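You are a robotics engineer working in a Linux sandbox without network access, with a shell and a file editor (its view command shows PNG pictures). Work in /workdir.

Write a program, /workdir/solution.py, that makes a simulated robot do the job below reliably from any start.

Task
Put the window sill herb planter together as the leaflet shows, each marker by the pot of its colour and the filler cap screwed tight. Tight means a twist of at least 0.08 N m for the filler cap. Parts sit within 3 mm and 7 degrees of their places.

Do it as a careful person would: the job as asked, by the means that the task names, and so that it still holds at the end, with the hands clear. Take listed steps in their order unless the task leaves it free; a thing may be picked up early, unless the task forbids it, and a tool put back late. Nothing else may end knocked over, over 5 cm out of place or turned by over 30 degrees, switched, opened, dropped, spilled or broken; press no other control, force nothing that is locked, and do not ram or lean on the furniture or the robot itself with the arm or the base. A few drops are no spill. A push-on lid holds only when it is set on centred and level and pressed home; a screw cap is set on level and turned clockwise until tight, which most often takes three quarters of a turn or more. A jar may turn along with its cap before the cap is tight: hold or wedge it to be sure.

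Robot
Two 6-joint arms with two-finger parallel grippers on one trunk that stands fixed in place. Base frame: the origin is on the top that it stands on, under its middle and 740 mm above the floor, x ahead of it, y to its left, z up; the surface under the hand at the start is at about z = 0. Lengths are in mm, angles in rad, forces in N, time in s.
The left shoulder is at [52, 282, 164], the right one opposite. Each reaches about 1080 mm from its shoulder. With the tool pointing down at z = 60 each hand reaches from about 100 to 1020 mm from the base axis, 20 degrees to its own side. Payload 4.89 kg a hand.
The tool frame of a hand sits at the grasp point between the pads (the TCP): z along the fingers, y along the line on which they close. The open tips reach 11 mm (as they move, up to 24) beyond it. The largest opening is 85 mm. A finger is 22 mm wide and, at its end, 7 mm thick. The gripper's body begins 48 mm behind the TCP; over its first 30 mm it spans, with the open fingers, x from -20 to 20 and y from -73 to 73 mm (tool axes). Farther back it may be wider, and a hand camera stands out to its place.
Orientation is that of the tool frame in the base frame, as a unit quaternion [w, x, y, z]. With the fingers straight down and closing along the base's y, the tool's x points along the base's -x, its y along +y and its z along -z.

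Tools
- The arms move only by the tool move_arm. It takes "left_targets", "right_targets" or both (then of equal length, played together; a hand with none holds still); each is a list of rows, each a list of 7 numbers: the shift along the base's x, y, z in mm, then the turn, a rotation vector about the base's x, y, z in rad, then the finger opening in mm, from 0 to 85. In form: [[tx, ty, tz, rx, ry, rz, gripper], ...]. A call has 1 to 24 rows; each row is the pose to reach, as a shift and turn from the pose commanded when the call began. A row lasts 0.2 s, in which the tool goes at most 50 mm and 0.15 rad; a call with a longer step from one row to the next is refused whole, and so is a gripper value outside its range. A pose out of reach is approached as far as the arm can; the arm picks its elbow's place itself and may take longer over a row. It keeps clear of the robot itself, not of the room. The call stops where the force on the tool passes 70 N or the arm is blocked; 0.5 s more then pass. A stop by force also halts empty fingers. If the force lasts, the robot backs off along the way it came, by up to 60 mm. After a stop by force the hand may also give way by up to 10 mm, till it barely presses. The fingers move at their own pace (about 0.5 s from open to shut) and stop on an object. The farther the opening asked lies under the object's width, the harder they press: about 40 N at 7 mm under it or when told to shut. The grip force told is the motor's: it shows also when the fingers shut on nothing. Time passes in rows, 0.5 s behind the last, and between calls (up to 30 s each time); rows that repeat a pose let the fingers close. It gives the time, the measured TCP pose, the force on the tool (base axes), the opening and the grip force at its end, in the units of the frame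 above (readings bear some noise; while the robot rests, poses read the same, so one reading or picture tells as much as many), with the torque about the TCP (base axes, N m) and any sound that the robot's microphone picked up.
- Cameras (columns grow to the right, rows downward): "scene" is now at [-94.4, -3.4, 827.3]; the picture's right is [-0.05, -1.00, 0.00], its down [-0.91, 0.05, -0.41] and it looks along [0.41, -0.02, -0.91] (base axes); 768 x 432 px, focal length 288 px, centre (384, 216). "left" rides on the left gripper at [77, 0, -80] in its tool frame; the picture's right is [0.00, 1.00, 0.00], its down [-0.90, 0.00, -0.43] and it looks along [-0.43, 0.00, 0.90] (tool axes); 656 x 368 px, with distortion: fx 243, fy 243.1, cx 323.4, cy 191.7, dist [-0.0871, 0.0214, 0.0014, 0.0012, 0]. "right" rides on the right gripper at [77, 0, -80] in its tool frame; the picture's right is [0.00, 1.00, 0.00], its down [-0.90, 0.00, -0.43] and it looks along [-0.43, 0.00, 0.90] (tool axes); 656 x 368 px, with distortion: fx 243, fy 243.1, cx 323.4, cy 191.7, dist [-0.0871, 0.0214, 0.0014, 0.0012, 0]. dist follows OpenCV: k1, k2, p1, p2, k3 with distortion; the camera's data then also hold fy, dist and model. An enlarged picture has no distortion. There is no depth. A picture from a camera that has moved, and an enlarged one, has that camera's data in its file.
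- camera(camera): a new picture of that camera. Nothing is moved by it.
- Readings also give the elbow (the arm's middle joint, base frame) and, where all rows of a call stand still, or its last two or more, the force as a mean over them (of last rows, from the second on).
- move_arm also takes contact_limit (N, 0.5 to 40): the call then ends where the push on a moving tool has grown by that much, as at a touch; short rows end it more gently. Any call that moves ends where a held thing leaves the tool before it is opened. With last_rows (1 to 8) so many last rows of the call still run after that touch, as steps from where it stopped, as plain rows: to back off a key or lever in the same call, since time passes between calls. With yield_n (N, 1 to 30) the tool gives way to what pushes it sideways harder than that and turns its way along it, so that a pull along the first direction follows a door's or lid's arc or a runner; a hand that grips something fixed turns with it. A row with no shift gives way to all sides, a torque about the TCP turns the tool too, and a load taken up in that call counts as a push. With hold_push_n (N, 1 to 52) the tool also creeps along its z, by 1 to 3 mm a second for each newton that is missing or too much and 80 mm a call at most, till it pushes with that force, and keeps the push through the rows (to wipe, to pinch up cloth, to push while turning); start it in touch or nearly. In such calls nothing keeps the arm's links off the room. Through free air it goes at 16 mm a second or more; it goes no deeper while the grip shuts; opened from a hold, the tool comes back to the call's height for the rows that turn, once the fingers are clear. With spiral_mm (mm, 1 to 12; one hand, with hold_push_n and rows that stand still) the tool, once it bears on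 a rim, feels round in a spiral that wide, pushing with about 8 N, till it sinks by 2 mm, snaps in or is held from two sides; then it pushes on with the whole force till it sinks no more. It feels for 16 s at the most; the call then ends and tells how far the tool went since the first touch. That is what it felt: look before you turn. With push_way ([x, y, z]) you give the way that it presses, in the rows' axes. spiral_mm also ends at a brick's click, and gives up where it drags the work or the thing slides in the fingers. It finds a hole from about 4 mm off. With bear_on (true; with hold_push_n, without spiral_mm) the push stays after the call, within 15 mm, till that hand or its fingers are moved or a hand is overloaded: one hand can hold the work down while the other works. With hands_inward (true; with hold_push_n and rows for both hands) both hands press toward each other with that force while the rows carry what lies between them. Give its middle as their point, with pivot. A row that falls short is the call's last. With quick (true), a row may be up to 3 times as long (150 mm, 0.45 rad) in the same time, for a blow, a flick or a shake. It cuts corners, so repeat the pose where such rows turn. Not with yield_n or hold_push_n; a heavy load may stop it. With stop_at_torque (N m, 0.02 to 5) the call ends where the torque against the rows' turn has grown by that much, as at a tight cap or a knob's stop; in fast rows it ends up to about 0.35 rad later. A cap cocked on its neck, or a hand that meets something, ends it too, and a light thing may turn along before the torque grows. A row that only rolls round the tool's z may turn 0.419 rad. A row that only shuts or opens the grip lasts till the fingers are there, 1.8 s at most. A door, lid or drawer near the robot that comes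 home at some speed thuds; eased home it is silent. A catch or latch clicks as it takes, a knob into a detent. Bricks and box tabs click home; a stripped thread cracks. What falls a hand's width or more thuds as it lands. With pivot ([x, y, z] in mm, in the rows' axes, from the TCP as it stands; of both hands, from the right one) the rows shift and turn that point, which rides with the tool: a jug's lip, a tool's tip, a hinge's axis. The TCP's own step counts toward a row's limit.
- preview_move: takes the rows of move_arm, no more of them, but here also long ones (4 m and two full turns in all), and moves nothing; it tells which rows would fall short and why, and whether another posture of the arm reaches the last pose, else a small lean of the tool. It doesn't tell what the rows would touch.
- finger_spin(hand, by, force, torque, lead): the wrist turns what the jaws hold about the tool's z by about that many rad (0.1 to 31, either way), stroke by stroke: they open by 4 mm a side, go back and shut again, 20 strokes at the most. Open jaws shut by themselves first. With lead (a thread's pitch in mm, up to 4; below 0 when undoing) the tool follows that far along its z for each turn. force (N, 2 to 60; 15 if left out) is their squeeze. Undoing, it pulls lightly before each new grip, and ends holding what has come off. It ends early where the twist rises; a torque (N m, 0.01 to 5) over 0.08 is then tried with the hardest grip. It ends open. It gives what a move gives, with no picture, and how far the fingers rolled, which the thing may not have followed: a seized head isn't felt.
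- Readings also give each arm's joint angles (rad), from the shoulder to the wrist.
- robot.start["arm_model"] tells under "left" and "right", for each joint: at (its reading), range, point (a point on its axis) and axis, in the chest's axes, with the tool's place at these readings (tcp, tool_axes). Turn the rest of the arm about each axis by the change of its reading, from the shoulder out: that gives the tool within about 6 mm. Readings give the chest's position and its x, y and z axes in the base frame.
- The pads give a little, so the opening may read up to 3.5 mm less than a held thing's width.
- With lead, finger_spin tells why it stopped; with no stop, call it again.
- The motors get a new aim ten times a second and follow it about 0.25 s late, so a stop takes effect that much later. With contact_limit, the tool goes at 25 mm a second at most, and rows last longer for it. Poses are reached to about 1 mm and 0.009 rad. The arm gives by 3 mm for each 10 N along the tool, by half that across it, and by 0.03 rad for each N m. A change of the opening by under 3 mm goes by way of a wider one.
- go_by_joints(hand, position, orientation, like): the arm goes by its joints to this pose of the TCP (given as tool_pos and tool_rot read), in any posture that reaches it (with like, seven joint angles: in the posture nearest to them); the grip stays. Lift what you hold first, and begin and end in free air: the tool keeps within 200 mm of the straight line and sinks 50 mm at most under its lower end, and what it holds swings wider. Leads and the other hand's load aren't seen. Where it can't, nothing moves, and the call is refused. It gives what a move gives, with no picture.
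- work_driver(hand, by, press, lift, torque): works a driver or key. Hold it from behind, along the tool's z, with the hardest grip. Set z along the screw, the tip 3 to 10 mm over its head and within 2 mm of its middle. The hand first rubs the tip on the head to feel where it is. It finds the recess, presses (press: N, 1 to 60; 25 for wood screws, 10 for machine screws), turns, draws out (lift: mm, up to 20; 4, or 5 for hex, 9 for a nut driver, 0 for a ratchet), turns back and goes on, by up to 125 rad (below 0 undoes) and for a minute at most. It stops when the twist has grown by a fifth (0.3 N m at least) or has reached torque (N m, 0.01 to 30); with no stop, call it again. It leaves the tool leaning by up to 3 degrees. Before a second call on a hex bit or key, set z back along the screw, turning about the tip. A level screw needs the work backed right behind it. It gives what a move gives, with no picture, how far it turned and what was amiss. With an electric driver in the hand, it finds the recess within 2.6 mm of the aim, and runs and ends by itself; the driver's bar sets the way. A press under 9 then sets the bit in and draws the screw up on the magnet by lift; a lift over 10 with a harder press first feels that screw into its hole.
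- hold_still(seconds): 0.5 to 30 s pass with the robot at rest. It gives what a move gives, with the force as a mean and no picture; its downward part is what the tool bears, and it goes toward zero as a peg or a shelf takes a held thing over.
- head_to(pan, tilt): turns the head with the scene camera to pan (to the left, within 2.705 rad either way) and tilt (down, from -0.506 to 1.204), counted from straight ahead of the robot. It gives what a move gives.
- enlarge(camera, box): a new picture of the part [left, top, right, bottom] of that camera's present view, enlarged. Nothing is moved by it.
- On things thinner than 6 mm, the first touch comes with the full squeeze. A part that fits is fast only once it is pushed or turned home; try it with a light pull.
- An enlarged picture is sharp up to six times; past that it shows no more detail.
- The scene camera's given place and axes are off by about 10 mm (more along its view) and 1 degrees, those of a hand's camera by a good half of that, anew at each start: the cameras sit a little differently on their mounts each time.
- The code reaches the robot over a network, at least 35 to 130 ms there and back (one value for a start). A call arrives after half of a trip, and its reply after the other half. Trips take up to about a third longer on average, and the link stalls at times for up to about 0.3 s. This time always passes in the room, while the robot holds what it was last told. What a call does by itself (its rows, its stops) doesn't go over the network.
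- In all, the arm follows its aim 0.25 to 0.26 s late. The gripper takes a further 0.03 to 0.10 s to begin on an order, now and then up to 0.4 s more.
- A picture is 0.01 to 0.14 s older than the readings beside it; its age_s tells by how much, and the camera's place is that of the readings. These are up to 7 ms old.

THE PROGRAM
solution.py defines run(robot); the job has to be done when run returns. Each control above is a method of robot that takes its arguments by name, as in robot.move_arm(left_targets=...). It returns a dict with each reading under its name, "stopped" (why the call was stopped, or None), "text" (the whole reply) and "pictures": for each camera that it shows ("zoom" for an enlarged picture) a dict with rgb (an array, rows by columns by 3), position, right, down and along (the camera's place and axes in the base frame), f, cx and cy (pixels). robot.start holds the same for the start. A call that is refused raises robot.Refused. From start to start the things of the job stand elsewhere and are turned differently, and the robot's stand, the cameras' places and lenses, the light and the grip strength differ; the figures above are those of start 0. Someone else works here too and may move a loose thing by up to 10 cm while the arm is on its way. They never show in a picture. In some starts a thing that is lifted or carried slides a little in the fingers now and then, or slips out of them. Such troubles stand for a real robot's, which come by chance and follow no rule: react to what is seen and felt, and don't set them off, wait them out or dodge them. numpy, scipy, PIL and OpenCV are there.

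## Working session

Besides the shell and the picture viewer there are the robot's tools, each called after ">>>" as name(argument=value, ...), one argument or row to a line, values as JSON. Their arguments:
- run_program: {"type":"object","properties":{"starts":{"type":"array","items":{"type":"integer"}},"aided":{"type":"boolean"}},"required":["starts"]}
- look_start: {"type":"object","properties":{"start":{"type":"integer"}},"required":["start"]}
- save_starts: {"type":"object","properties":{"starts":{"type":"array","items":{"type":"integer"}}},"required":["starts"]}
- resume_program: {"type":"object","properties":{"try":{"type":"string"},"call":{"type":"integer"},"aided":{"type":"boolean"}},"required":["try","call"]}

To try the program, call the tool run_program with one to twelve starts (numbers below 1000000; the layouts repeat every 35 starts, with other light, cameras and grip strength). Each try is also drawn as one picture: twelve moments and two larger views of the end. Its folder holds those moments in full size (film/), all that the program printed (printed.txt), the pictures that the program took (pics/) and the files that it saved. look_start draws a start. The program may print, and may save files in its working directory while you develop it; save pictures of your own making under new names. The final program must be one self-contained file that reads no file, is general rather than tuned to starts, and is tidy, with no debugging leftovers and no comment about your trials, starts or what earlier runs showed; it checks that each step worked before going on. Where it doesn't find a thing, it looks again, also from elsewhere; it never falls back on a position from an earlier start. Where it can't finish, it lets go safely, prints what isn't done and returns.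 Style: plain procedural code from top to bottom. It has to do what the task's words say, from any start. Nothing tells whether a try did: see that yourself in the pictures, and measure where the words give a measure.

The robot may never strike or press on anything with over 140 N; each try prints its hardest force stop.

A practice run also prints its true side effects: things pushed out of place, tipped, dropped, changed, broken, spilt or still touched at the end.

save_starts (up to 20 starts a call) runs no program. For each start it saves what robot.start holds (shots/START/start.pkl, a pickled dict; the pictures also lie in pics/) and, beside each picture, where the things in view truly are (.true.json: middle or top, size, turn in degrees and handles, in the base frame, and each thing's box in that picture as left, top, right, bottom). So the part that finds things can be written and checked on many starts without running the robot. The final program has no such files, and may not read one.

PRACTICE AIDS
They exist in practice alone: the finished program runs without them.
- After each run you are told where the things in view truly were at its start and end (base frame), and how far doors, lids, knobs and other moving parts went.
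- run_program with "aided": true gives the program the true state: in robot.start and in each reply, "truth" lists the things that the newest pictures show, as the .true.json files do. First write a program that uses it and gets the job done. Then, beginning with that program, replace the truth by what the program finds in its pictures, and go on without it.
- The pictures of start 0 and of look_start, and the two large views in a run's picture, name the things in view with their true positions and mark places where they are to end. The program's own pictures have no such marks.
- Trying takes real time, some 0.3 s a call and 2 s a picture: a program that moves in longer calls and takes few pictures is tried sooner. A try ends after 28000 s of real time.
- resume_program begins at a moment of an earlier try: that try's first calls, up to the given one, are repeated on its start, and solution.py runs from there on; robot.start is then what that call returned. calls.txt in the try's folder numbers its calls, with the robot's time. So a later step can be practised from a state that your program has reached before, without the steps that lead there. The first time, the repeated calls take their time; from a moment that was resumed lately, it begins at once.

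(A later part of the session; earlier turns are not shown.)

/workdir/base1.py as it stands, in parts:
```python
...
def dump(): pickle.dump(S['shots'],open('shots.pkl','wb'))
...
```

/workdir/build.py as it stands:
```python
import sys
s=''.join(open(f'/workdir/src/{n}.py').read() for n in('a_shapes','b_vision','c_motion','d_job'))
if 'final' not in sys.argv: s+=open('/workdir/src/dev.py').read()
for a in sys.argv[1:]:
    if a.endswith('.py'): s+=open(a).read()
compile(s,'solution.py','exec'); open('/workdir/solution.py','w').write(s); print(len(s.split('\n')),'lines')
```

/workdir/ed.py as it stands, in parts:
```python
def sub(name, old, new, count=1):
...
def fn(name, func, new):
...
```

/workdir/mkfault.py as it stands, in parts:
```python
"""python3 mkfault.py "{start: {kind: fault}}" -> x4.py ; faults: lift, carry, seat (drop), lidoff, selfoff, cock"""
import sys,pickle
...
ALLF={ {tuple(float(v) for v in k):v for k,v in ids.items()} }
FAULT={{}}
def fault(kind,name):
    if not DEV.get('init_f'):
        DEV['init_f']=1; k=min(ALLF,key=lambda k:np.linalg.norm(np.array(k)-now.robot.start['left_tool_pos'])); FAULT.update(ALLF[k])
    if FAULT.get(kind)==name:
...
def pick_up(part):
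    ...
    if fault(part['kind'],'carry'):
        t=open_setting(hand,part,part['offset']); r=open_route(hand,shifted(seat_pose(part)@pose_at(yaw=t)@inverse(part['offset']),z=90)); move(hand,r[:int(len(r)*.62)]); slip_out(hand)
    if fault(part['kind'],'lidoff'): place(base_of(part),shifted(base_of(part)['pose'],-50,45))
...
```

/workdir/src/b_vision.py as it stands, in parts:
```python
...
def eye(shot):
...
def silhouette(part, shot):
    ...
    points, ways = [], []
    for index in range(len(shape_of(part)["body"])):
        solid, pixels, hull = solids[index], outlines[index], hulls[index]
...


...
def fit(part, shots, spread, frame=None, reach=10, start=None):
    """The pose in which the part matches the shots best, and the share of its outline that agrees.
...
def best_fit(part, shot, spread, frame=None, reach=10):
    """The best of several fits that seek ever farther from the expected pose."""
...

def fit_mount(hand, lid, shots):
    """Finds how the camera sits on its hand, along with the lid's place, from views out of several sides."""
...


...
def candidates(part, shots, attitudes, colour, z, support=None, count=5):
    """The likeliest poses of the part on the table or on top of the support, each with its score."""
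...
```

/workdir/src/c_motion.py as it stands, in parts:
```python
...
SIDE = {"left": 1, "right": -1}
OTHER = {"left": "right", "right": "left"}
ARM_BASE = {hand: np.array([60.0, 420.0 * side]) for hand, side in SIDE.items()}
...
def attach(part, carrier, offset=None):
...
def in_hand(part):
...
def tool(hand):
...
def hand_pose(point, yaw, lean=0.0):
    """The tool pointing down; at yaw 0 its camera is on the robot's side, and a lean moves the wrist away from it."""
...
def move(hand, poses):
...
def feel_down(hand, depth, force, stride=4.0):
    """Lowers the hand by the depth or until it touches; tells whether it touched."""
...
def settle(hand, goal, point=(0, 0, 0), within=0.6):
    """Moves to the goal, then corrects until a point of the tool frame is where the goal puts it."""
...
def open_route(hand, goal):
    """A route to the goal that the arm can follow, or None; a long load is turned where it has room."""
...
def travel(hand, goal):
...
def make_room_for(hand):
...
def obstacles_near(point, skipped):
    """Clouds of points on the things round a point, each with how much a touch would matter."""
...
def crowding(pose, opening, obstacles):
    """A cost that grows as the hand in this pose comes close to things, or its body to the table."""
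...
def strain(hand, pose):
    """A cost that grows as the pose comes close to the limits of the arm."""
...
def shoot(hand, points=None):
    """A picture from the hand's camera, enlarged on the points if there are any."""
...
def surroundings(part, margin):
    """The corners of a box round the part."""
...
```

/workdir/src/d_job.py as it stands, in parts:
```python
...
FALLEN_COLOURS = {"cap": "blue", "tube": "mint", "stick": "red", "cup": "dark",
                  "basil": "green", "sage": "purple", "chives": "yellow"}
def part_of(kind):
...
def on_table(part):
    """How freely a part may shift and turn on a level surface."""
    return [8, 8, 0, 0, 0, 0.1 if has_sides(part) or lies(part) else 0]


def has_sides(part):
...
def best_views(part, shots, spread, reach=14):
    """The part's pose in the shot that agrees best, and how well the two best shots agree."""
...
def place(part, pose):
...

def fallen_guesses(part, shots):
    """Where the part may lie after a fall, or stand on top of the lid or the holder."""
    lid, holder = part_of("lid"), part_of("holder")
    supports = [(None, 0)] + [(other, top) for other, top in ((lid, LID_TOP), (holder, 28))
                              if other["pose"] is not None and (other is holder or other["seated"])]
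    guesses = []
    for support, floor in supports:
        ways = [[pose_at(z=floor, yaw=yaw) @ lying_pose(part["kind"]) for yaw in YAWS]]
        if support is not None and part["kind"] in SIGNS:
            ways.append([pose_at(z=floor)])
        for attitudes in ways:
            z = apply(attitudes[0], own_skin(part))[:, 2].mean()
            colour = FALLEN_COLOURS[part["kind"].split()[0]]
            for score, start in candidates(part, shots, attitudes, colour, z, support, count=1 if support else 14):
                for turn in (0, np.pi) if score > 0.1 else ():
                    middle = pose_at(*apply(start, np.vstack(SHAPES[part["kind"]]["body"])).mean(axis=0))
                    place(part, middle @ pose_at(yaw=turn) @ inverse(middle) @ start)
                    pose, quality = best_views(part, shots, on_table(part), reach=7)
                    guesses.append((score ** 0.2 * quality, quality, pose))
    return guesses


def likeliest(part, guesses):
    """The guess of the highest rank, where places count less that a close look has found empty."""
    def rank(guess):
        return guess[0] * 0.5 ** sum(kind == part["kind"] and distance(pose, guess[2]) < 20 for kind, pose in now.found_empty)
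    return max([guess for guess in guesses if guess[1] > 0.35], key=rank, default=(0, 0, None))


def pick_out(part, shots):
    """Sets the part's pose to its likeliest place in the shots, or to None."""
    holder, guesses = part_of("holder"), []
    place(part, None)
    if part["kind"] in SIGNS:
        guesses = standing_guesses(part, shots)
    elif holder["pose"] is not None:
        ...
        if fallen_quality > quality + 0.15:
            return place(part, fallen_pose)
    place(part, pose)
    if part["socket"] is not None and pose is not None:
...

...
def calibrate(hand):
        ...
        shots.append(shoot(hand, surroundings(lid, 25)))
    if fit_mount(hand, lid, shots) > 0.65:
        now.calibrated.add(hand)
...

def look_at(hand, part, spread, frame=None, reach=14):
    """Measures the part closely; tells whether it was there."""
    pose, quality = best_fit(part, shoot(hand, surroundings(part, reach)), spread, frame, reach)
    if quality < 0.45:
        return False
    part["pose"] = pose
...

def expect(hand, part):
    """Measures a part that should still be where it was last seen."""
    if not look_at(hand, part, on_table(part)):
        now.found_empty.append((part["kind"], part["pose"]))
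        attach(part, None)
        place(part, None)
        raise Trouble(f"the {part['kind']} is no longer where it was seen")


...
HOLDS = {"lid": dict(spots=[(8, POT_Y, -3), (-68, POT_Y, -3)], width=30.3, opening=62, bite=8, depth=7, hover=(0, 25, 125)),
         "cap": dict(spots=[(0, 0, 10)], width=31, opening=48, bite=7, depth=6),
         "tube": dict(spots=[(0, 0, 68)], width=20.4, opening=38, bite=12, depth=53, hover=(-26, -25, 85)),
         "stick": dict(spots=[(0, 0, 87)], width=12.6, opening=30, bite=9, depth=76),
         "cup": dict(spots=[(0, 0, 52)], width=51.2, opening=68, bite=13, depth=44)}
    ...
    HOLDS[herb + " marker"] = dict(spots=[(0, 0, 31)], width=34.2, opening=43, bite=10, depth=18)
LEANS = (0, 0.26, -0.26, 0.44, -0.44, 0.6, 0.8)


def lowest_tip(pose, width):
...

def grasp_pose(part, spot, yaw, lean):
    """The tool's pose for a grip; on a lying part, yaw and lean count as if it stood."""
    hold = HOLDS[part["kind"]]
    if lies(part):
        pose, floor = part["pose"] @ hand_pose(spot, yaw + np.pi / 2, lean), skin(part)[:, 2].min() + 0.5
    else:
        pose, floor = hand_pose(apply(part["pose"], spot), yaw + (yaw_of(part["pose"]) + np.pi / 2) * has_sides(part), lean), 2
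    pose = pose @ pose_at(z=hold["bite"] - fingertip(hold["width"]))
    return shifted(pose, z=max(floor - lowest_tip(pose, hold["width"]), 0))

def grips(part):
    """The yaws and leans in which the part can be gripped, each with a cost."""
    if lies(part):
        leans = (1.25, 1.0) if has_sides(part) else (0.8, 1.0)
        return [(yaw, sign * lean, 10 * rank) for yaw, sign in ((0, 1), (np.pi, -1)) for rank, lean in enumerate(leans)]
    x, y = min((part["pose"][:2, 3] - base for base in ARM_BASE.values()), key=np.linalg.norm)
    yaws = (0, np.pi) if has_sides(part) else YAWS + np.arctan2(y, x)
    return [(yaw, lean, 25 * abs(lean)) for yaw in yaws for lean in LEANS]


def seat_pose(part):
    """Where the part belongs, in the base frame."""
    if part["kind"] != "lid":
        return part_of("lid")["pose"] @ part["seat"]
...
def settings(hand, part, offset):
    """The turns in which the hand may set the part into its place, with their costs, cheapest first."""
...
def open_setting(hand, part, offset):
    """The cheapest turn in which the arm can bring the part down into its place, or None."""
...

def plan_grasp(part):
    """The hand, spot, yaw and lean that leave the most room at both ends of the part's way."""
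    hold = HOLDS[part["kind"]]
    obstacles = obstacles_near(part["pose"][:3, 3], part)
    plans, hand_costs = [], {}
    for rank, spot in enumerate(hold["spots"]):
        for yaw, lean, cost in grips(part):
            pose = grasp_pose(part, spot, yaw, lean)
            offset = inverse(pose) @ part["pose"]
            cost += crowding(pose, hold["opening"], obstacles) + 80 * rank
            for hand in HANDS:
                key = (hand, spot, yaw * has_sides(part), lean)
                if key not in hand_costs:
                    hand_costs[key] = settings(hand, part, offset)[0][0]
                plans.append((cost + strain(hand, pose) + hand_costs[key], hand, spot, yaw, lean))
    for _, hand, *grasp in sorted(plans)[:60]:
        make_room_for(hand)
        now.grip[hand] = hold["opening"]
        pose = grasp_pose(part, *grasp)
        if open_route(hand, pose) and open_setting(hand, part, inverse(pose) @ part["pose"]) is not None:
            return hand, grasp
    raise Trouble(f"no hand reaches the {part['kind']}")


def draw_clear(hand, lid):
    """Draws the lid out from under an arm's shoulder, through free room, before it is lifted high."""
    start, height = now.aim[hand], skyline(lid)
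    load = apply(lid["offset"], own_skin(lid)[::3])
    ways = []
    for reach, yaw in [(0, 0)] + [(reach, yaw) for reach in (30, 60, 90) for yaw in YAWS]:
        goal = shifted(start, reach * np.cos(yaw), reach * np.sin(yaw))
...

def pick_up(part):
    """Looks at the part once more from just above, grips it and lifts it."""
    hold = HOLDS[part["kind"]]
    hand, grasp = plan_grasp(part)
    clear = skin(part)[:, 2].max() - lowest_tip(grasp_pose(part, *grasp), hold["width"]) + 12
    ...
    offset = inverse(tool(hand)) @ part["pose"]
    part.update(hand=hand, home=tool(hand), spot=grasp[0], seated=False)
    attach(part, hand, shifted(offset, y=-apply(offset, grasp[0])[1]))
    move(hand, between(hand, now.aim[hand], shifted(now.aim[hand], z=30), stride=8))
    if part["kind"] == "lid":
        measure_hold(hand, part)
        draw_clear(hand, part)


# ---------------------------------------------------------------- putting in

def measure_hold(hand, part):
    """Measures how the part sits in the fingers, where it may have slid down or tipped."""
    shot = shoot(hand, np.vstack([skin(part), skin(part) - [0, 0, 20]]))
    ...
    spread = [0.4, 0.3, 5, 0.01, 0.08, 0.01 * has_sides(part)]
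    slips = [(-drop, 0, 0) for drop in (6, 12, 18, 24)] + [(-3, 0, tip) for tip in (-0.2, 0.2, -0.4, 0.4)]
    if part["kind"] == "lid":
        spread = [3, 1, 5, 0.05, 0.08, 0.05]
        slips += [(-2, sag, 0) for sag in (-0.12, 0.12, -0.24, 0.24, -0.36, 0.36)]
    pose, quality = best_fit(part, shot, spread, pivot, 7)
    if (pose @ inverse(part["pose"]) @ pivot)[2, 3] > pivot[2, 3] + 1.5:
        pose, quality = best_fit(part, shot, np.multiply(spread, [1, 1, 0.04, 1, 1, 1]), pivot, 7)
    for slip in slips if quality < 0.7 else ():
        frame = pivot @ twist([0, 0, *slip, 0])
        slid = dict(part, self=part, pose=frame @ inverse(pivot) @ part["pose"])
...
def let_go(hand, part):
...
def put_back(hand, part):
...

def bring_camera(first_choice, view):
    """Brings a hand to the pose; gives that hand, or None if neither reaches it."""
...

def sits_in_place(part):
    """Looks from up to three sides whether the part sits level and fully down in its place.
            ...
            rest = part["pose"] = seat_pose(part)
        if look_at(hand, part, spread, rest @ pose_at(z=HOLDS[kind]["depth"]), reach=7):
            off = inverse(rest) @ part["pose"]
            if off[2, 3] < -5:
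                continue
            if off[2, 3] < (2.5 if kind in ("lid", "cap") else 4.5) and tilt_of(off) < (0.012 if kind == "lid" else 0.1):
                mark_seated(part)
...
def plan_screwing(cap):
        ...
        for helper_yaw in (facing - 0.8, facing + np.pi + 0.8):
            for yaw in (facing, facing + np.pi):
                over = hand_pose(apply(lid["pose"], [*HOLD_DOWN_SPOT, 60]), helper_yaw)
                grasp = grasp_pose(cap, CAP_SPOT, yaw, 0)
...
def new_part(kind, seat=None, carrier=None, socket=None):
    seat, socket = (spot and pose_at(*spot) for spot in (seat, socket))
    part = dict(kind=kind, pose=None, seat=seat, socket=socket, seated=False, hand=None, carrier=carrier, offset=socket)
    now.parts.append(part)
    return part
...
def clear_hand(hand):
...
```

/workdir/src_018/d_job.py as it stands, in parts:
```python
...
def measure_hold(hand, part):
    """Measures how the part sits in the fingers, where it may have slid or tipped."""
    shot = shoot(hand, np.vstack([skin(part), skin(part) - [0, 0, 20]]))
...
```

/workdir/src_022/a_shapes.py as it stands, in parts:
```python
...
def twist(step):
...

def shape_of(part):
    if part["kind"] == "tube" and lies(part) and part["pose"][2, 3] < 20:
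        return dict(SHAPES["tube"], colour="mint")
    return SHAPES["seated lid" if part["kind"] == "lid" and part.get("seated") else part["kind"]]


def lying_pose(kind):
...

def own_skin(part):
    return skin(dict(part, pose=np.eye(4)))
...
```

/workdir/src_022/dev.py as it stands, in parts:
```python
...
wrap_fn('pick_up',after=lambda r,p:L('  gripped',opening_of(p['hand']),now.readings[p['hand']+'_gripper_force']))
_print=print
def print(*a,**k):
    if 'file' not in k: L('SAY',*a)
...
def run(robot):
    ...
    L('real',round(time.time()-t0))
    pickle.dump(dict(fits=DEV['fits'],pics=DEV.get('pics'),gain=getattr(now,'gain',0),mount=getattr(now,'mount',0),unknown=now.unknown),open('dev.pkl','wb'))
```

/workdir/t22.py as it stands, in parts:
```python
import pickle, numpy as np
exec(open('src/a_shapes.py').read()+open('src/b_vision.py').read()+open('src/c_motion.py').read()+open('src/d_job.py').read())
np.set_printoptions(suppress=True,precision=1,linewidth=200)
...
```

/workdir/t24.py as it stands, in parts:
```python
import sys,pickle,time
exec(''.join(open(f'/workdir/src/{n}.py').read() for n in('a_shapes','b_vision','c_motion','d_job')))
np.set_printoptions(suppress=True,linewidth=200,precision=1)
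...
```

```bash
cd /workdir && cp -r src src_024 && python3 - <<'E'
from ed import *
fn('a_shapes','lies','''
def askew(part):
    return tilt_of(part["pose"]) > 0.12
''')
fn('a_shapes','shape_of','''
def shape_of(part):
    if part["kind"] == "tube" and part["pose"][2, 3] < (20 if askew(part) else 4):
        return dict(SHAPES["tube"], colour="mint")
    return SHAPES["seated lid" if part["kind"] == "lid" and part.get("seated") else part["kind"]]
''')
sub('a_shapes','''def own_skin(part):''','''def middle_of(part):
    return apply(part["pose"], np.vstack(SHAPES[part["kind"]]["body"]).mean(axis=0))


def own_skin(part):''')
sub('d_job','has_sides(part) or lies(part) else 0]','has_sides(part) or askew(part) else 0]')
fn('d_job','fallen_guesses','''
def fallen_guesses(part, shots):
    """Where the part may stand or lie after a fall: on the table, on the lid or on the holder."""
    lid, holder = part_of("lid"), part_of("holder")
    supports = [(None, 0)] + [(other, top) for other, top in ((lid, LID_TOP), (holder, 28))
                              if other["pose"] is not None and (other is holder or other["seated"])]
    colour, lying = FALLEN_COLOURS[part["kind"].split()[0]], lying_pose(part["kind"])
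    guesses = []
    for support, floor in supports:
        for rest, yaws in ((np.eye(4), YAWS[:12 if has_sides(part) else 1]), (lying, YAWS)):
            attitudes = [pose_at(z=floor, yaw=yaw) @ rest for yaw in yaws]
            z = middle_of(dict(part, pose=attitudes[0]))[2]
            for score, start in candidates(part, shots, attitudes, colour, z, support, count=1 if support else 14):
                middle = pose_at(*middle_of(dict(part, pose=start)))
                for turn in (0, np.pi)[:1 + (rest is lying)] if score > 0.1 else ():
                    place(part, middle @ pose_at(yaw=turn) @ inverse(middle) @ start)
                    pose, quality = best_views(part, shots, on_table(part), reach=7)
                    guesses.append((score ** 0.2 * quality, quality, pose))
    return guesses
''')
fn('d_job','likeliest','''
def likeliest(part, guesses):
    """The guess of the highest rank, where places count less that a close look has found empty."""
    def trust(pose):
        return 0.5 ** sum(kind == part["kind"] and distance(empty, pose) < 20 for kind, empty in now.found_empty)
    guesses = [(rank * trust(pose), quality * trust(pose), pose) for rank, quality, pose in guesses if quality > 0.35]
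    return max(guesses, key=lambda guess: guess[0], default=(0, 0, None))
''')
sub('d_job','''    holder, guesses = part_of("holder"), []
    place(part, None)
''','''    holder, guesses = part_of("holder"), []
    part.update(fallen=False, tried=[])
    place(part, None)
''')
sub('d_job','''            return place(part, fallen_pose)
''','''            part["fallen"] = True
            return place(part, fallen_pose)
''')
sub('d_job','''def expect(hand, part):
    """Measures a part that should still be where it was last seen."""
    if not look_at(hand, part, on_table(part)):
        now.found_empty.append((part["kind"], part["pose"]))
        attach(part, None)
        place(part, None)
        raise Trouble(f"the {part['kind']} is no longer where it was seen")
''','''def give_up_place(part):
    now.found_empty.append((part["kind"], part["pose"]))
    attach(part, None)
    place(part, None)
    raise Trouble(f"the {part['kind']} is no longer where it was seen")


def expect(hand, part):
    """Measures a part that should still be where it was last seen."""
    if not look_at(hand, part, on_table(part)):
        give_up_place(part)


def bring_camera(first_choice, view):
    """Brings a hand to the pose; gives that hand, or None if neither reaches it."""
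    for hand in (first_choice, OTHER[first_choice]):
        make_room_for(hand)
        now.grip[hand] = 85
        if open_route(hand, view):
            travel(hand, view)
            return hand
    return None


def examine(part):
    """Looks at a fallen part from three sides to find how it rests, for it may lean on something."""
    (x, y, z), shots = middle_of(part), []
    for yaw in (0, 1.6, -1.6, 3.1, 0.8, -0.8):
        view = hand_pose([x, y, max(z + 110, 175)], yaw) @ pose_at(x=30)
        hand = bring_camera(HANDS[int(y < 0)], view) if len(shots) < 3 else None
        if hand is not None:
            shots.append(shoot(hand, surroundings(part, 40)))
    pose, quality = best_attitude(part, shots) if len(shots) > 1 else (None, 0)
    if quality < 0.5:
        give_up_place(part)
    place(part, pose)
''')
fn('b_vision','fit_mount','''def best_attitude(part, shots):
    """The pose that matches the shots best, of all in which the part may stand, lean or lie near its present one."""
    best, to_middle = (part["pose"], 0), pose_at(*-middle_of(dict(part, pose=np.eye(4))))
    turns = [pose_at(yaw=yaw) @ twist([0, 0, 0, tilt, 0, 0]) for tilt in (0.1, 0.55, 1.0, 1.45) for yaw in YAWS[::2]]
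    for reach in (18, 10):
        middle = pose_at(*middle_of(dict(part, pose=best[0])))
        starts = [best[0]] + [middle @ turn @ to_middle for turn in turns]
        fits = [fit(part, shots, [10, 10, 10, 0.3, 0.3, 0.3], middle, reach, start) for start in starts]
        best = max(fits, key=lambda result: result[1])
    return best


'''+open('src/b_vision.py').read().split('def fit_mount')[1].split('\n\n\n# ---')[0].join(['def fit_mount','']))
fn('d_job','grasp_pose','''
def grasp_pose(part, spot, yaw, lean):
    """The tool's pose for a grip that is given in the part's own frame."""
    hold = HOLDS[part["kind"]]
    pose = part["pose"] @ hand_pose(spot, yaw, lean) @ pose_at(z=hold["bite"] - fingertip(hold["width"]))
    floor = skin(part)[:, 2].min() + (0.5 if askew(part) else 2)
    return shifted(pose, z=max(floor - lowest_tip(pose, hold["width"]), 0))
''')
fn('d_job','grips','''
def grips(part):
    """The yaws and leans in which the part can be gripped."""
    pose = part["pose"]
    if askew(part):
        up = np.arctan2(pose[2, 1], pose[2, 0])
        yaw, slants = (np.copysign(np.pi / 2, up), [0.57]) if has_sides(part) else (up, [0.77, 0.57])
        leans = {max(tilt_of(pose) - slant, 0) for slant in slants + [0] * part["fallen"]}
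        return [grip for lean in leans for grip in ((yaw, lean), (yaw + np.pi, -lean))]
    x, y = min((pose[:2, 3] - base for base in ARM_BASE.values()), key=np.linalg.norm)
    yaws = (np.pi / 2, -np.pi / 2) if has_sides(part) else YAWS + np.arctan2(y, x) - yaw_of(pose)
    return [(yaw, lean) for yaw in yaws for lean in LEANS]
''')
sub('d_job','''LEANS = (0, 0.26, -0.26, 0.44, -0.44, 0.6, 0.8)
''','''LEANS = (0, 0.26, -0.26, 0.44, -0.44, 0.6, 0.8)
STEEPEST_LEAN = 1.1
''')
fn('d_job','plan_grasp','''
def plan_grasp(part):
    """The hand, spot, yaw and lean that leave the most room at both ends of the part's way.

    A grip that is too steep for putting the part in serves to lay a fallen part down more handily."""
    hold = HOLDS[part["kind"]]
    obstacles = obstacles_near(part["pose"][:3, 3], part)
    plans, setting_costs = [], {}
    for rank, spot in enumerate(hold["spots"]):
        for yaw, lean in grips(part):
            pose = grasp_pose(part, spot, yaw, lean)
            cost = 25 * abs(lean) + crowding(pose, hold["opening"], obstacles) + 80 * rank
            for hand in HANDS:
                key = (hand, spot, yaw * has_sides(part), lean)
                if key not in setting_costs:
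                    offset = inverse(pose) @ part["pose"]
                    setting_costs[key] = 80 if abs(lean) > STEEPEST_LEAN else settings(hand, part, offset)[0][0]
                failures = part["tried"].count(key)
                plans.append((cost + strain(hand, pose) + setting_costs[key] + 10 * failures, key, yaw))
    for _, key, yaw in sorted(plans)[:60]:
        hand, spot, _, lean = key
        make_room_for(hand)
        now.grip[hand] = hold["opening"]
        pose = grasp_pose(part, spot, yaw, lean)
        if open_route(hand, pose) and (abs(lean) > STEEPEST_LEAN
                                       or open_setting(hand, part, inverse(pose) @ part["pose"]) is not None):
            part["tried"].append(key)
            return hand, (spot, yaw, lean)
    raise Trouble(f"no hand reaches the {part['kind']}")
''')
sub('d_job','''    part.update(hand=hand, home=tool(hand), spot=grasp[0], seated=False)
''','''    part.update(hand=hand, home=tool(hand), spot=grasp[0], seated=False, fallen=False, tried=[])
''')
sub('d_job','''        measure_hold(hand, part)
        draw_clear(hand, part)
''','''        measure_hold(hand, part)
        draw_clear(hand, part)
    if abs(grasp[2]) > STEEPEST_LEAN:
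        lay_down(hand, part)
        pick_up(part)
''')
sub('d_job','''def pick_up(part):
    """Looks at the part once more from just above, grips it and lifts it."""
    hold = HOLDS[part["kind"]]
''','''def lay_down(hand, part):
    """Lays a fallen part down where the lid has left the table free, with its top toward the arm's way."""
    x, y = np.clip(part_of("lid")["home"][:2, 3], [170, -150], [260, 150])
    (from_x, from_y, _), axis = middle_of(part), part["pose"][:2, 2]
    turn = SIDE[hand] * 0.6 - np.arctan2(axis[1], axis[0])
    part["home"] = pose_at(x, y, yaw=turn) @ shifted(tool(hand), -from_x, -from_y, -skin(part)[:, 2].min())
    put_back(hand, part)


def pick_up(part):
    """Looks at the part once more from just above, grips it and lifts it."""
    hold = HOLDS[part["kind"]]
    if part["fallen"]:
        examine(part)
''')
sub('d_job','''    slips = [(-drop, 0, 0) for drop in (6, 12, 18, 24)] + [(-3, 0, tip) for tip in (-0.2, 0.2, -0.4, 0.4)]
''','''    slips = [(0, 0, z, 0, 0) for z in (6, -6, -12, -18, -24)] + [(x, 0, 0, 0, 0) for x in (-4, 4)]
    slips += [(0, 0, -3, 0, tip) for tip in (-0.2, 0.2, -0.4, 0.4)]
''')
sub('d_job','slips += [(-2, sag, 0) for sag','slips += [(0, 0, -2, sag, 0) for sag')
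sub('d_job','''    if (pose @ inverse(part["pose"]) @ pivot)[2, 3] > pivot[2, 3] + 1.5:
        pose, quality = best_fit(part, shot, np.multiply(spread, [1, 1, 0.04, 1, 1, 1]), pivot, 7)
''','')
sub('d_job','frame = pivot @ twist([0, 0, *slip, 0])','frame = pivot @ twist([*slip, 0])')
sub('d_job','where it may have slid down or tipped','where it may have slid or tipped')
s=open('src/d_job.py').read()
i=s.rindex('def bring_camera'); j=s.index('def sits_in_place'); open('src/d_job.py','w').write(s[:i]+s[j:])
sub('d_job','''            if off[2, 3] < -5:
                continue
''','''            if off[2, 3] < -HOLDS[kind]["depth"] / 4 - 8:
                continue
''') if 0 else None
sub('d_job','''            if off[2, 3] < -5:
                continue
''','''            if off[2, 3] < -10:
                continue
''')
sub('d_job','''            for yaw in (facing, facing + np.pi):
''','''            for yaw in (np.pi / 2, -np.pi / 2):
''')
sub('d_job','''    part = dict(kind=kind, pose=None, seat=seat, socket=socket, seated=False, hand=None, carrier=carrier, offset=socket)
''','''    part = dict(kind=kind, pose=None, seat=seat, socket=socket, carrier=carrier, offset=socket,
                seated=False, fallen=False, hand=None, tried=[])
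''')
E
grep -n "lies(" src/*.py; grep -n "^def " src/b_vision.py | sed -n 17,24p; cat t24.py; python3 build.py
```

```text
220:def fit(part, shots, spread, frame=None, reach=10, start=None):
239:def best_fit(part, shot, spread, frame=None, reach=10):
250:def best_attitude(part, shots):
262:def fit_mount(hand, lid, shots):
295:def overhead(shots, colour, z, hidden):
311:def stencil(kind, attitude):
331:def candidates(part, shots, attitudes, colour, z, support=None, count=5):
352:def carve(shots):
import sys,pickle,time
exec(''.join(open(f'/workdir/src/{n}.py').read() for n in('a_shapes','b_vision','c_motion','d_job')))
np.set_printoptions(suppress=True,linewidth=200,precision=1)
def load(run):
    d=pickle.load(open(f'runs/{run}/dev.pkl','rb')); dr=pickle.load(open(f'runs/{run}/drop.pkl','rb'))
    now.gain,now.mount,now.calibrated=d['gain'],d['mount'],set(HANDS); now.parts=[]; now.found_empty=[]
    shots=[]
    for i in dr['ids']:
        s=dict(d['pics'][i]); s['rgb']=(cv2.imdecode(s['png'],1)*now.gain[s['hand']]).astype(np.float32); shots.append(s)
    leaflet_steps()
    for p,q in zip(now.parts,dr['parts']):
        p.update(pose=q['pose'],seated=q['seated'])
        if q['pose'] is None: p.update(carrier=None,hand='left')
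    attach(now.parts[1],now.parts[0],pose_at(z=-72))
    truth=list({(t['name'],tuple(t['centre'])):t for s in shots for t in s['truth']}.values())
    return shots,truth
if __name__=='__main__':
    ims=[]
    for run,k in (('021_start4',1),('021_start8',1),('021_start16',1),('021_start16',4)):
        shots,truth=load(run); ims.append(np.clip(shots[k]['rgb'][...,::-1],0,255).astype(np.uint8)); print(ims[-1].shape)
    cv2.imwrite('v/m.png',np.vstack([np.hstack(ims[:2]),np.hstack(ims[2:])]))
1597 lines
```

```bash
cd /workdir && python3 - <<'E'
from ed import *
fn('d_job','lay_down','''
def lay_down(hand, part):
    """Lays a fallen part down where the lid has left the table free, turned so that it is easy to grip."""
    x, y = np.clip(part_of("lid")["home"][:2, 3], [170, -150], [260, 150])
    obstacles = obstacles_near(np.array([x, y]), part)
    at_origin = shifted(part["pose"], *-middle_of(part)[:2], -skin(part)[:, 2].min())
    ways = []
    for yaw in YAWS:
        laid = dict(part, pose=pose_at(x, y, yaw=yaw) @ at_origin)
        home, grasp = laid["pose"] @ inverse(part["offset"]), grasp_pose(laid, part["spot"], *grips(laid)[0])
        cost = sum(crowding(pose, HOLDS[part["kind"]]["opening"], obstacles) + strain(hand, pose) for pose in (home, grasp))
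        ways.append((cost, home))
    part["home"] = min(ways, key=lambda way: way[0])[1]
    put_back(hand, part)
''')
sub('d_job','''def look_at(hand, part, spread, frame=None, reach=14):''','''def look_at(hand, part, spread, frame=None, reach=14, least=0.45):''')
sub('d_job','''    if quality < 0.45:
        return False''','''    if quality < least:
        return False''')
sub('d_job','''HOLDS[kind]["depth"]), reach=7):''','''HOLDS[kind]["depth"]), 7, 0.75 if kind == "cap" else 0.45):''')
sub('d_job','off[2, 3] < -10:','off[2, 3] < -5:')
s=open('mkfault.py').read()
s=s.replace("move(hand,r[:int(len(r)*.62)])","move(hand,r[:max(1,int(len(r)*RNG.uniform(.15,.85)))])")
s=s.replace("FAULT={{}}\n","FAULT={{}}\nRNG=None\n").replace("DEV['init_f']=1;","global RNG; RNG=np.random.default_rng(int(abs(now.robot.start['left_tool_pos'][0])*10)+{sys.argv[2] if len(sys.argv)>2 else 0}); DEV['init_f']=1;")
s=s.replace("""    return g
''')""","""    if fault(part['kind'],'rim'):
        settle(hand,shifted(g,3.6,0,14)); feel_down(hand,12,force=3); let_go(hand,part); part['pose']=None; raise Trouble('set on the rim')
    return g
_at=attempt
def attempt(step,part):
    if not _at(step,part):
        L('SAY GAVE UP',part['kind'])
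        if in_hand(part): clear_hand(part['hand'])
        if part['kind']=='cap' or part['kind']=='lid': return False
        part['seated']=True; attach(part,part_of('lid'),shifted(part['seat'],z=-300))
    return True
''')""")
open('mkfault.py','w').write(s)
s=open('src/dev.py').read()
s=s.replace("_print=print\n","""def pre_att(part,shots): DEV['init']=part['pose']
def after_att(r,part,shots):
    L('  attitude',part['kind'],round(r[1],2),true_of(part,r[0]),'#',[s['id'] for s in shots]); DEV.setdefault('atts',[]).append(dict(kind=part['kind'],index=[p is part for p in now.parts].index(True),init=part['pose'],pose=r[0],ids=[s['id'] for s in shots],parts=lite(now.parts),truth=DEV['truth']))
wrap_fn('best_attitude',after=after_att); wrap_fn('lay_down',before=lambda h,p:L('LAY DOWN'))
wrap_fn('survey',after=lambda r:DEV.setdefault('surveys',[]).append(dict(ids=[s['id'] for s in r],parts=[dict(q,free=p['carrier'] is None,hand=p['hand']) for p,q in zip(now.parts,lite(now.parts))])))
_print=print
""").replace("pickle.dump(dict(fits=DEV['fits'],","pickle.dump(dict(atts=DEV.get('atts'),surveys=DEV.get('surveys'),fits=DEV['fits'],")
open('src/dev.py','w').write(s)
E
python3 t25.py 021_start3 021_start4 021_start8 021_start16 2>&1 | grep -v "^lid\|^holder"
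```

```text
== 021_start3
cap            err [ 0.7 -0.7  0. ] tilt 0/0 q 0.97 1s
tube           err [ 0.1 -0.6 -0.5] tilt 0/0 q 0.95 0s
stick          err [2.5 0.3 0.3] tilt 89/88 q 0.96 3s
chives marker  err [ 4.  -3.3 -0. ] tilt 90/90 q 1.00 2s
basil pot      err [ 0.7 -0.1  0. ] tilt 0/0 q 0.77 1s
sage pot       err [ 0.5 -0.5  0. ] tilt 0/0 q 0.72 2s
chives pot     err [-0.1 -0.9  3. ] tilt 0/0 q 0.76 1s
cup            err [-0.5  0.7 -0.5] tilt 0/0 q 0.87 1s
cup            err [-0.7 -1.1 -0.5] tilt 0/0 q 0.78 1s
cup            err [-15.   -4.5   3.9] tilt 80/81 q 0.47 6s
== 021_start4
cap            err [ 0.2 -0.4 -0. ] tilt 0/0 q 0.96 0s
tube           err [1.3 1.6 2.3] tilt 87/88 q 0.96 5s
stick          err [ 1.2 -2.9  1.3] tilt 89/88 q 0.85 1s
basil pot      err [ 0.1 -1.2 -0. ] tilt 0/0 q 0.68 2s
sage pot       err [-0.3  0.7  7.4] tilt 81/89 q 0.82 2s
chives pot     err [ 0.6 -1.6  3. ] tilt 0/0 q 0.81 1s
cup            err [-0.3 -2.  -0.5] tilt 0/0 q 0.87 1s
cup            err [-0.   0.  -0.5] tilt 0/0 q 0.80 1s
cup            err [-2.3 -4.3  3.9] tilt 80/81 q 0.89 6s
== 021_start8
cap            err [-0.2 -0.9  0. ] tilt 0/180 q 0.70 3s
tube           err [-1.7 -0.5 -0.5] tilt 0/0 q 0.94 0s
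stick          err [  3.2  -5.6 -12.7] tilt 89/71 q 0.86 2s
chives marker  err [ 0.3 -2.6 -0. ] tilt 90/90 q 0.91 2s
basil pot      err [-1.4  0.6  2.4] tilt 81/81 q 0.94 4s
sage pot       err [-0.4  1.   1.4] tilt 81/81 q 0.95 3s
chives pot     err [0.3 0.3 3. ] tilt 0/0 q 0.69 1s
cup            err [-0.5  0.5 -0.5] tilt 0/0 q 0.84 1s
cup            err [-1.6 -1.3 -0.5] tilt 0/0 q 0.71 1s
cup            err [-0.1  1.  -0.5] tilt 0/0 q 0.72 1s
== 021_start16
cap            err [ 1.7  0.7 -0. ] tilt 0/0 q 0.90 0s
tube           err [ 0.5 -4.  -0.5] tilt 0/0 q 0.69 0s
stick          err [ 1.2 -0.3  0.3] tilt 89/88 q 0.92 2s
chives marker  err [ 28.2 343.2   3. ] tilt 0/90 q 0.61 2s
basil pot      err [-0.9 -0.2  1.4] tilt 81/81 q 0.88 3s
sage pot       err [3.9 2.6 1.4] tilt 81/89 q 0.73 3s
chives pot     err [ 0.9 -2.6  3. ] tilt 0/0 q 0.67 1s
cup            err [ 1.2 -1.2 -0.5] tilt 0/0 q 0.65 1s
cup            err [ 1.7 -2.8 -0.5] tilt 0/0 q 0.63 1s
cup            err [-1.7  2.6  3.9] tilt 80/81 q 0.82 6s
```

```bash
cd /workdir && python3 mkfault.py "{0:{'cap':'rim','tube':'carry','chives marker':'carry','basil pot':'carry','sage marker':'seat'},3:{'cap':'carry','stick':'carry','cup':'carry','sage pot':'seat','basil marker':'carry'},5:{'stick':'carry','cup':'lift','chives pot':'carry','chives marker':'lift','cap':'rim'},9:{'cap':'seat','tube':'seat','stick':'lift','sage marker':'carry','basil pot':'lift'}}" && python3 build.py x4.py
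```

```text
1647 lines
```

>>> run_program(
  starts=[0,3,5,9],
  aided=true,
)

```text
start 0: the program ran to its end; ended at 1043 s after 837 calls; force stops 0; side effects: none; picture: runs/025_start0/film.png
truly, at the start (base frame, mm): planter trough middle [387.0, -38.0, 33.0], turned -89.0 degrees; planter lid middle [219.0, 8.0, 13.0], turned 86.0 degrees; wick cup middle [161.0, 225.0, 30.0], turned -105.0 degrees; basil pot middle [525.0, 325.0, 51.0], turned 157.0 degrees; basil marker middle [412.0, -309.0, 30.0], turned -92.0 degrees; wick cup middle [339.0, 291.0, 30.0], turned -142.0 degrees; sage pot middle [414.0, 193.0, 51.0], turned -56.0 degrees; sage marker middle [411.0, -364.0, 30.0], turned -92.0 degrees; wick cup middle [62.0, 230.0, 30.0], turned 79.0 degrees; chives pot middle [335.0, 189.0, 54.0], turned -5.0 degrees; chives marker middle [414.0, -254.0, 30.0], turned -92.0 degrees; gauge tube middle [473.0, -276.0, 49.0], turned -92.0 degrees; float stick middle [471.0, -346.0, 56.0], turned -92.0 degrees; filler cap middle [202.0, -221.0, 8.0], turned -102.0 degrees; leaflet middle [585.0, 21.0, 133.0], turned -88.0 degrees; parts holder middle [442.0, -310.0, 14.0], turned -92.0 degrees
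truly, at the end (base frame, mm): planter trough middle [387.0, -39.0, 33.0], turned -89.0 degrees; planter lid middle [387.0, -39.0, 72.0], turned -89.0 degrees; wick cup middle [396.0, -9.0, 57.0], turned 139.0 degrees; basil pot middle [395.0, 67.0, 87.0], turned -70.0 degrees; basil marker middle [350.0, 66.0, 74.0], turned -89.0 degrees; wick cup middle [398.0, -84.0, 57.0], turned -175.0 degrees; sage pot middle [396.0, -9.0, 87.0], turned -76.0 degrees; sage marker middle [352.0, -10.0, 74.0], turned -88.0 degrees; wick cup middle [394.0, 67.0, 57.0], turned -117.0 degrees; chives pot middle [399.0, -84.0, 90.0], turned -29.0 degrees; chives marker middle [411.0, -300.0, 30.0], turned -91.0 degrees; gauge tube middle [415.0, -151.0, 60.0], turned -124.0 degrees; float stick middle [415.0, -152.0, 72.0], turned -85.0 degrees; filler cap middle [372.0, -152.0, 80.0], turned -115.0 degrees; door panel middle [296.0, 497.0, 74.0], turned -90.0 degrees; panel holder middle [261.0, 497.0, 14.0], turned -90.0 degrees
cap: set on the rim
tube: the tube left the fingers
basil pot: the basil pot left the fingers
chives marker: the chives marker left the fingers
chives marker: the fingers met something on their way to the chives marker
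chives marker: the fingers met something on their way to the chives marker
chives marker: the fingers met something on their way to the chives marker
chives marker: the fingers met something on their way to the chives marker
chives marker: the fingers met something on their way to the chives marker
sage marker: the sage marker is no longer where it was seen
sage marker: the sage marker left the fingers
The planter is put together.

start 3: the program ran to its end; ended at 1484 s after 1199 calls; force stops 0; side effects: none; picture: runs/025_start3/film.png
truly, at the start (base frame, mm): planter trough middle [391.0, 35.0, 33.0], turned -91.0 degrees; planter lid middle [207.0, 85.0, 13.0], turned 86.0 degrees; wick cup middle [95.0, 238.0, 30.0], turned -98.0 degrees; basil pot middle [517.0, 460.0, 51.0], turned 88.0 degrees; basil marker middle [400.0, -285.0, 30.0], turned -80.0 degrees; wick cup middle [194.0, 320.0, 30.0], turned -95.0 degrees; sage pot middle [405.0, 259.0, 51.0], turned 109.0 degrees; sage marker middle [410.0, -339.0, 30.0], turned -80.0 degrees; wick cup middle [391.0, 420.0, 30.0], turned -159.0 degrees; chives pot middle [395.0, 330.0, 54.0], turned -85.0 degrees; chives marker middle [390.0, -231.0, 30.0], turned -80.0 degrees; gauge tube middle [453.0, -240.0, 49.0], turned -80.0 degrees; float stick middle [465.0, -309.0, 56.0], turned -80.0 degrees; filler cap middle [135.0, -151.0, 8.0], turned -169.0 degrees; leaflet middle [588.0, 125.0, 133.0], turned -94.0 degrees; door panel middle [296.0, 547.0, 74.0], turned -90.0 degrees
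truly, at the end (base frame, mm): planter trough middle [391.0, 34.0, 33.0], turned -91.0 degrees; planter lid middle [391.0, 35.0, 72.0], turned -91.0 degrees; wick cup middle [400.0, -12.0, 57.0], turned 165.0 degrees; basil pot middle [404.0, 140.0, 56.0], turned 68.0 degrees; basil marker middle [199.0, 95.0, 2.0], turned -23.0 degrees; wick cup middle [402.0, 65.0, 57.0], turned 89.0 degrees; sage pot middle [402.0, 65.0, 87.0], turned 123.0 degrees; sage marker middle [358.0, 66.0, 74.0], turned -91.0 degrees; wick cup middle [304.0, 321.0, 30.0], turned -37.0 degrees; chives pot middle [400.0, -12.0, 90.0], turned -150.0 degrees; chives marker middle [355.0, -11.0, 74.0], turned -92.0 degrees; gauge tube middle [413.0, -79.0, 60.0], turned -49.0 degrees; float stick middle [413.0, -78.0, 72.0], turned -83.0 degrees; filler cap middle [370.0, -78.0, 80.0], turned 112.0 degrees; door panel middle [296.0, 547.0, 74.0], turned -90.0 degrees; name plate middle [221.0, 547.0, 33.0], turned -90.0 degrees
cap: the cap left the fingers
stick: the stick left the fingers
cup: the cup left the fingers
cup: the cup is no longer where it was seen
cup: the cup is no longer where it was seen
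cup: the cup is no longer where it was seen
cup: the cup is no longer where it was seen
cup: the cup is no longer where it was seen
cup: the cup is no longer where it was seen
basil pot: the basil pot does not sit in its place
basil pot: the basil pot is no longer where it was seen
basil pot: the basil pot is no longer where it was seen
basil pot: the basil pot is no longer where it was seen
basil pot: the basil pot is no longer where it was seen
basil pot: the basil pot is no longer where it was seen
sage pot: the fingers met something on their way to the sage pot
sage pot: the fingers met something on their way to the sage pot
sage pot: the fingers met something on their way to the sage pot
sage pot: the sage pot left the fingers
basil marker: the basil marker left the fingers
basil marker: no hand reaches the basil marker
basil marker: no hand reaches the basil marker
basil marker: no hand reaches the basil marker
basil marker: no hand reaches the basil marker
basil marker: no hand reaches the basil marker
The planter is put together.

start 5: the program ran to its end; ended at 1353 s after 1076 calls; force stops 0; side effects: none; picture: runs/025_start5/film.png
truly, at the start (base frame, mm): planter trough middle [423.0, -14.0, 33.0], turned -88.0 degrees; planter lid middle [128.0, -96.0, 13.0], turned 96.0 degrees; wick cup middle [108.0, 235.0, 30.0], turned 126.0 degrees; basil pot middle [251.0, 324.0, 51.0], turned 14.0 degrees; basil marker middle [331.0, -350.0, 30.0], turned -68.0 degrees; wick cup middle [188.0, 132.0, 30.0], turned 104.0 degrees; sage pot middle [421.0, 246.0, 51.0], turned -35.0 degrees; sage marker middle [352.0, -401.0, 30.0], turned -68.0 degrees; wick cup middle [435.0, 423.0, 30.0], turned -104.0 degrees; chives pot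 middle [327.0, 338.0, 54.0], turned 110.0 degrees; chives marker middle [310.0, -300.0, 30.0], turned -68.0 degrees; gauge tube middle [374.0, -295.0, 49.0], turned -68.0 degrees; float stick middle [400.0, -360.0, 56.0], turned -68.0 degrees; filler cap middle [230.0, -252.0, 8.0], turned 73.0 degrees; leaflet middle [619.0, -61.0, 133.0], turned -87.0 degrees; door panel middle [296.0, 497.0, 74.0], turned -90.0 degrees
truly, at the end (base frame, mm): planter trough middle [423.0, -17.0, 33.0], turned -89.0 degrees; planter lid middle [423.0, -16.0, 72.0], turned -89.0 degrees; wick cup middle [433.0, 14.0, 57.0], turned 23.0 degrees; basil pot middle [431.0, 91.0, 87.0], turned 57.0 degrees; basil marker middle [387.0, 90.0, 74.0], turned -89.0 degrees; wick cup middle [434.0, -62.0, 57.0], turned 106.0 degrees; sage pot middle [433.0, 13.0, 87.0], turned -77.0 degrees; sage marker middle [388.0, 14.0, 74.0], turned -88.0 degrees; wick cup middle [431.0, 90.0, 57.0], turned -59.0 degrees; chives pot middle [434.0, -63.0, 90.0], turned -99.0 degrees; chives marker middle [335.0, -306.0, 30.0], turned -134.0 degrees; gauge tube middle [450.0, -129.0, 60.0], turned -35.0 degrees; float stick middle [450.0, -129.0, 72.0], turned -40.0 degrees; filler cap middle [407.0, -129.0, 80.0], turned 148.0 degrees; door panel middle [296.0, 497.0, 74.0], turned -90.0 degrees; panel holder middle [261.0, 497.0, 14.0], turned -90.0 degrees
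cap: set on the rim
stick: the stick left the fingers
cup: the cup left the fingers
cup: the cup is no longer where it was seen
cup: the cup is no longer where it was seen
cup: the cup is no longer where it was seen
chives pot: the chives pot left the fingers
chives marker: the chives marker left the fingers
chives marker: the chives marker left the fingers
chives marker: the fingers met something on their way to the chives marker
chives marker: the fingers met something on their way to the chives marker
chives marker: the fingers met something on their way to the chives marker
chives marker: the fingers met something on their way to the chives marker
The planter is put together.

start 9: the program ran to its end; ended at 993 s after 913 calls; force stops 0; side effects: none; picture: runs/025_start9/film.png
truly, at the start (base frame, mm): planter trough middle [386.0, -23.0, 33.0], turned -91.0 degrees; planter lid middle [219.0, -101.0, 13.0], turned -88.0 degrees; wick cup middle [431.0, 372.0, 30.0], turned -105.0 degrees; basil pot middle [395.0, 289.0, 51.0], turned 77.0 degrees; basil marker middle [421.0, -344.0, 30.0], turned -74.0 degrees; wick cup middle [149.0, 138.0, 30.0], turned 57.0 degrees; sage pot middle [324.0, 179.0, 51.0], turned -174.0 degrees; sage marker middle [436.0, -397.0, 30.0], turned -74.0 degrees; wick cup middle [155.0, 249.0, 30.0], turned -151.0 degrees; chives pot middle [322.0, 318.0, 54.0], turned 72.0 degrees; chives marker middle [406.0, -291.0, 30.0], turned -74.0 degrees; gauge tube middle [469.0, -294.0, 49.0], turned -74.0 degrees; float stick middle [488.0, -362.0, 56.0], turned -74.0 degrees; filler cap middle [311.0, -244.0, 8.0], turned 145.0 degrees; leaflet middle [585.0, 41.0, 133.0], turned -86.0 degrees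; parts holder middle [450.0, -336.0, 14.0], turned -74.0 degrees
truly, at the end (base frame, mm): planter trough middle [386.0, -23.0, 33.0], turned -91.0 degrees; planter lid middle [386.0, -24.0, 72.0], turned -91.0 degrees; wick cup middle [395.0, -70.0, 57.0], turned 169.0 degrees; basil pot middle [326.0, 252.0, 23.0], turned 70.0 degrees; basil marker middle [354.0, 83.0, 74.0], turned -91.0 degrees; wick cup middle [397.0, 6.0, 57.0], turned 56.0 degrees; sage pot middle [397.0, 6.0, 87.0], turned -147.0 degrees; sage marker middle [229.0, -112.0, 2.0], turned -140.0 degrees; wick cup middle [398.0, 83.0, 57.0], turned 45.0 degrees; chives pot middle [395.0, -71.0, 90.0], turned 15.0 degrees; chives marker middle [352.0, -70.0, 74.0], turned -90.0 degrees; gauge tube middle [410.0, -137.0, 60.0], turned -70.0 degrees; float stick middle [409.0, -137.0, 72.0], turned -61.0 degrees; filler cap middle [366.0, -136.0, 80.0], turned 124.0 degrees; door panel middle [296.0, 497.0, 74.0], turned -90.0 degrees; name plate middle [221.0, 497.0, 33.0], turned -90.0 degrees
cap: the cap left the fingers
tube: the tube left the fingers
stick: the stick left the fingers
basil pot: the basil pot left the fingers
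basil pot: the fingers met something on their way to the basil pot
basil pot: the fingers met something on their way to the basil pot
basil pot: the fingers met something on their way to the basil pot
basil pot: the fingers met something on their way to the basil pot
basil pot: the fingers met something on their way to the basil pot
sage marker: the sage marker left the fingers
sage marker: no hand reaches the sage marker
sage marker: no hand reaches the sage marker
sage marker: no hand reaches the sage marker
sage marker: no hand reaches the sage marker
sage marker: no hand reaches the sage marker
The planter is put together.
```

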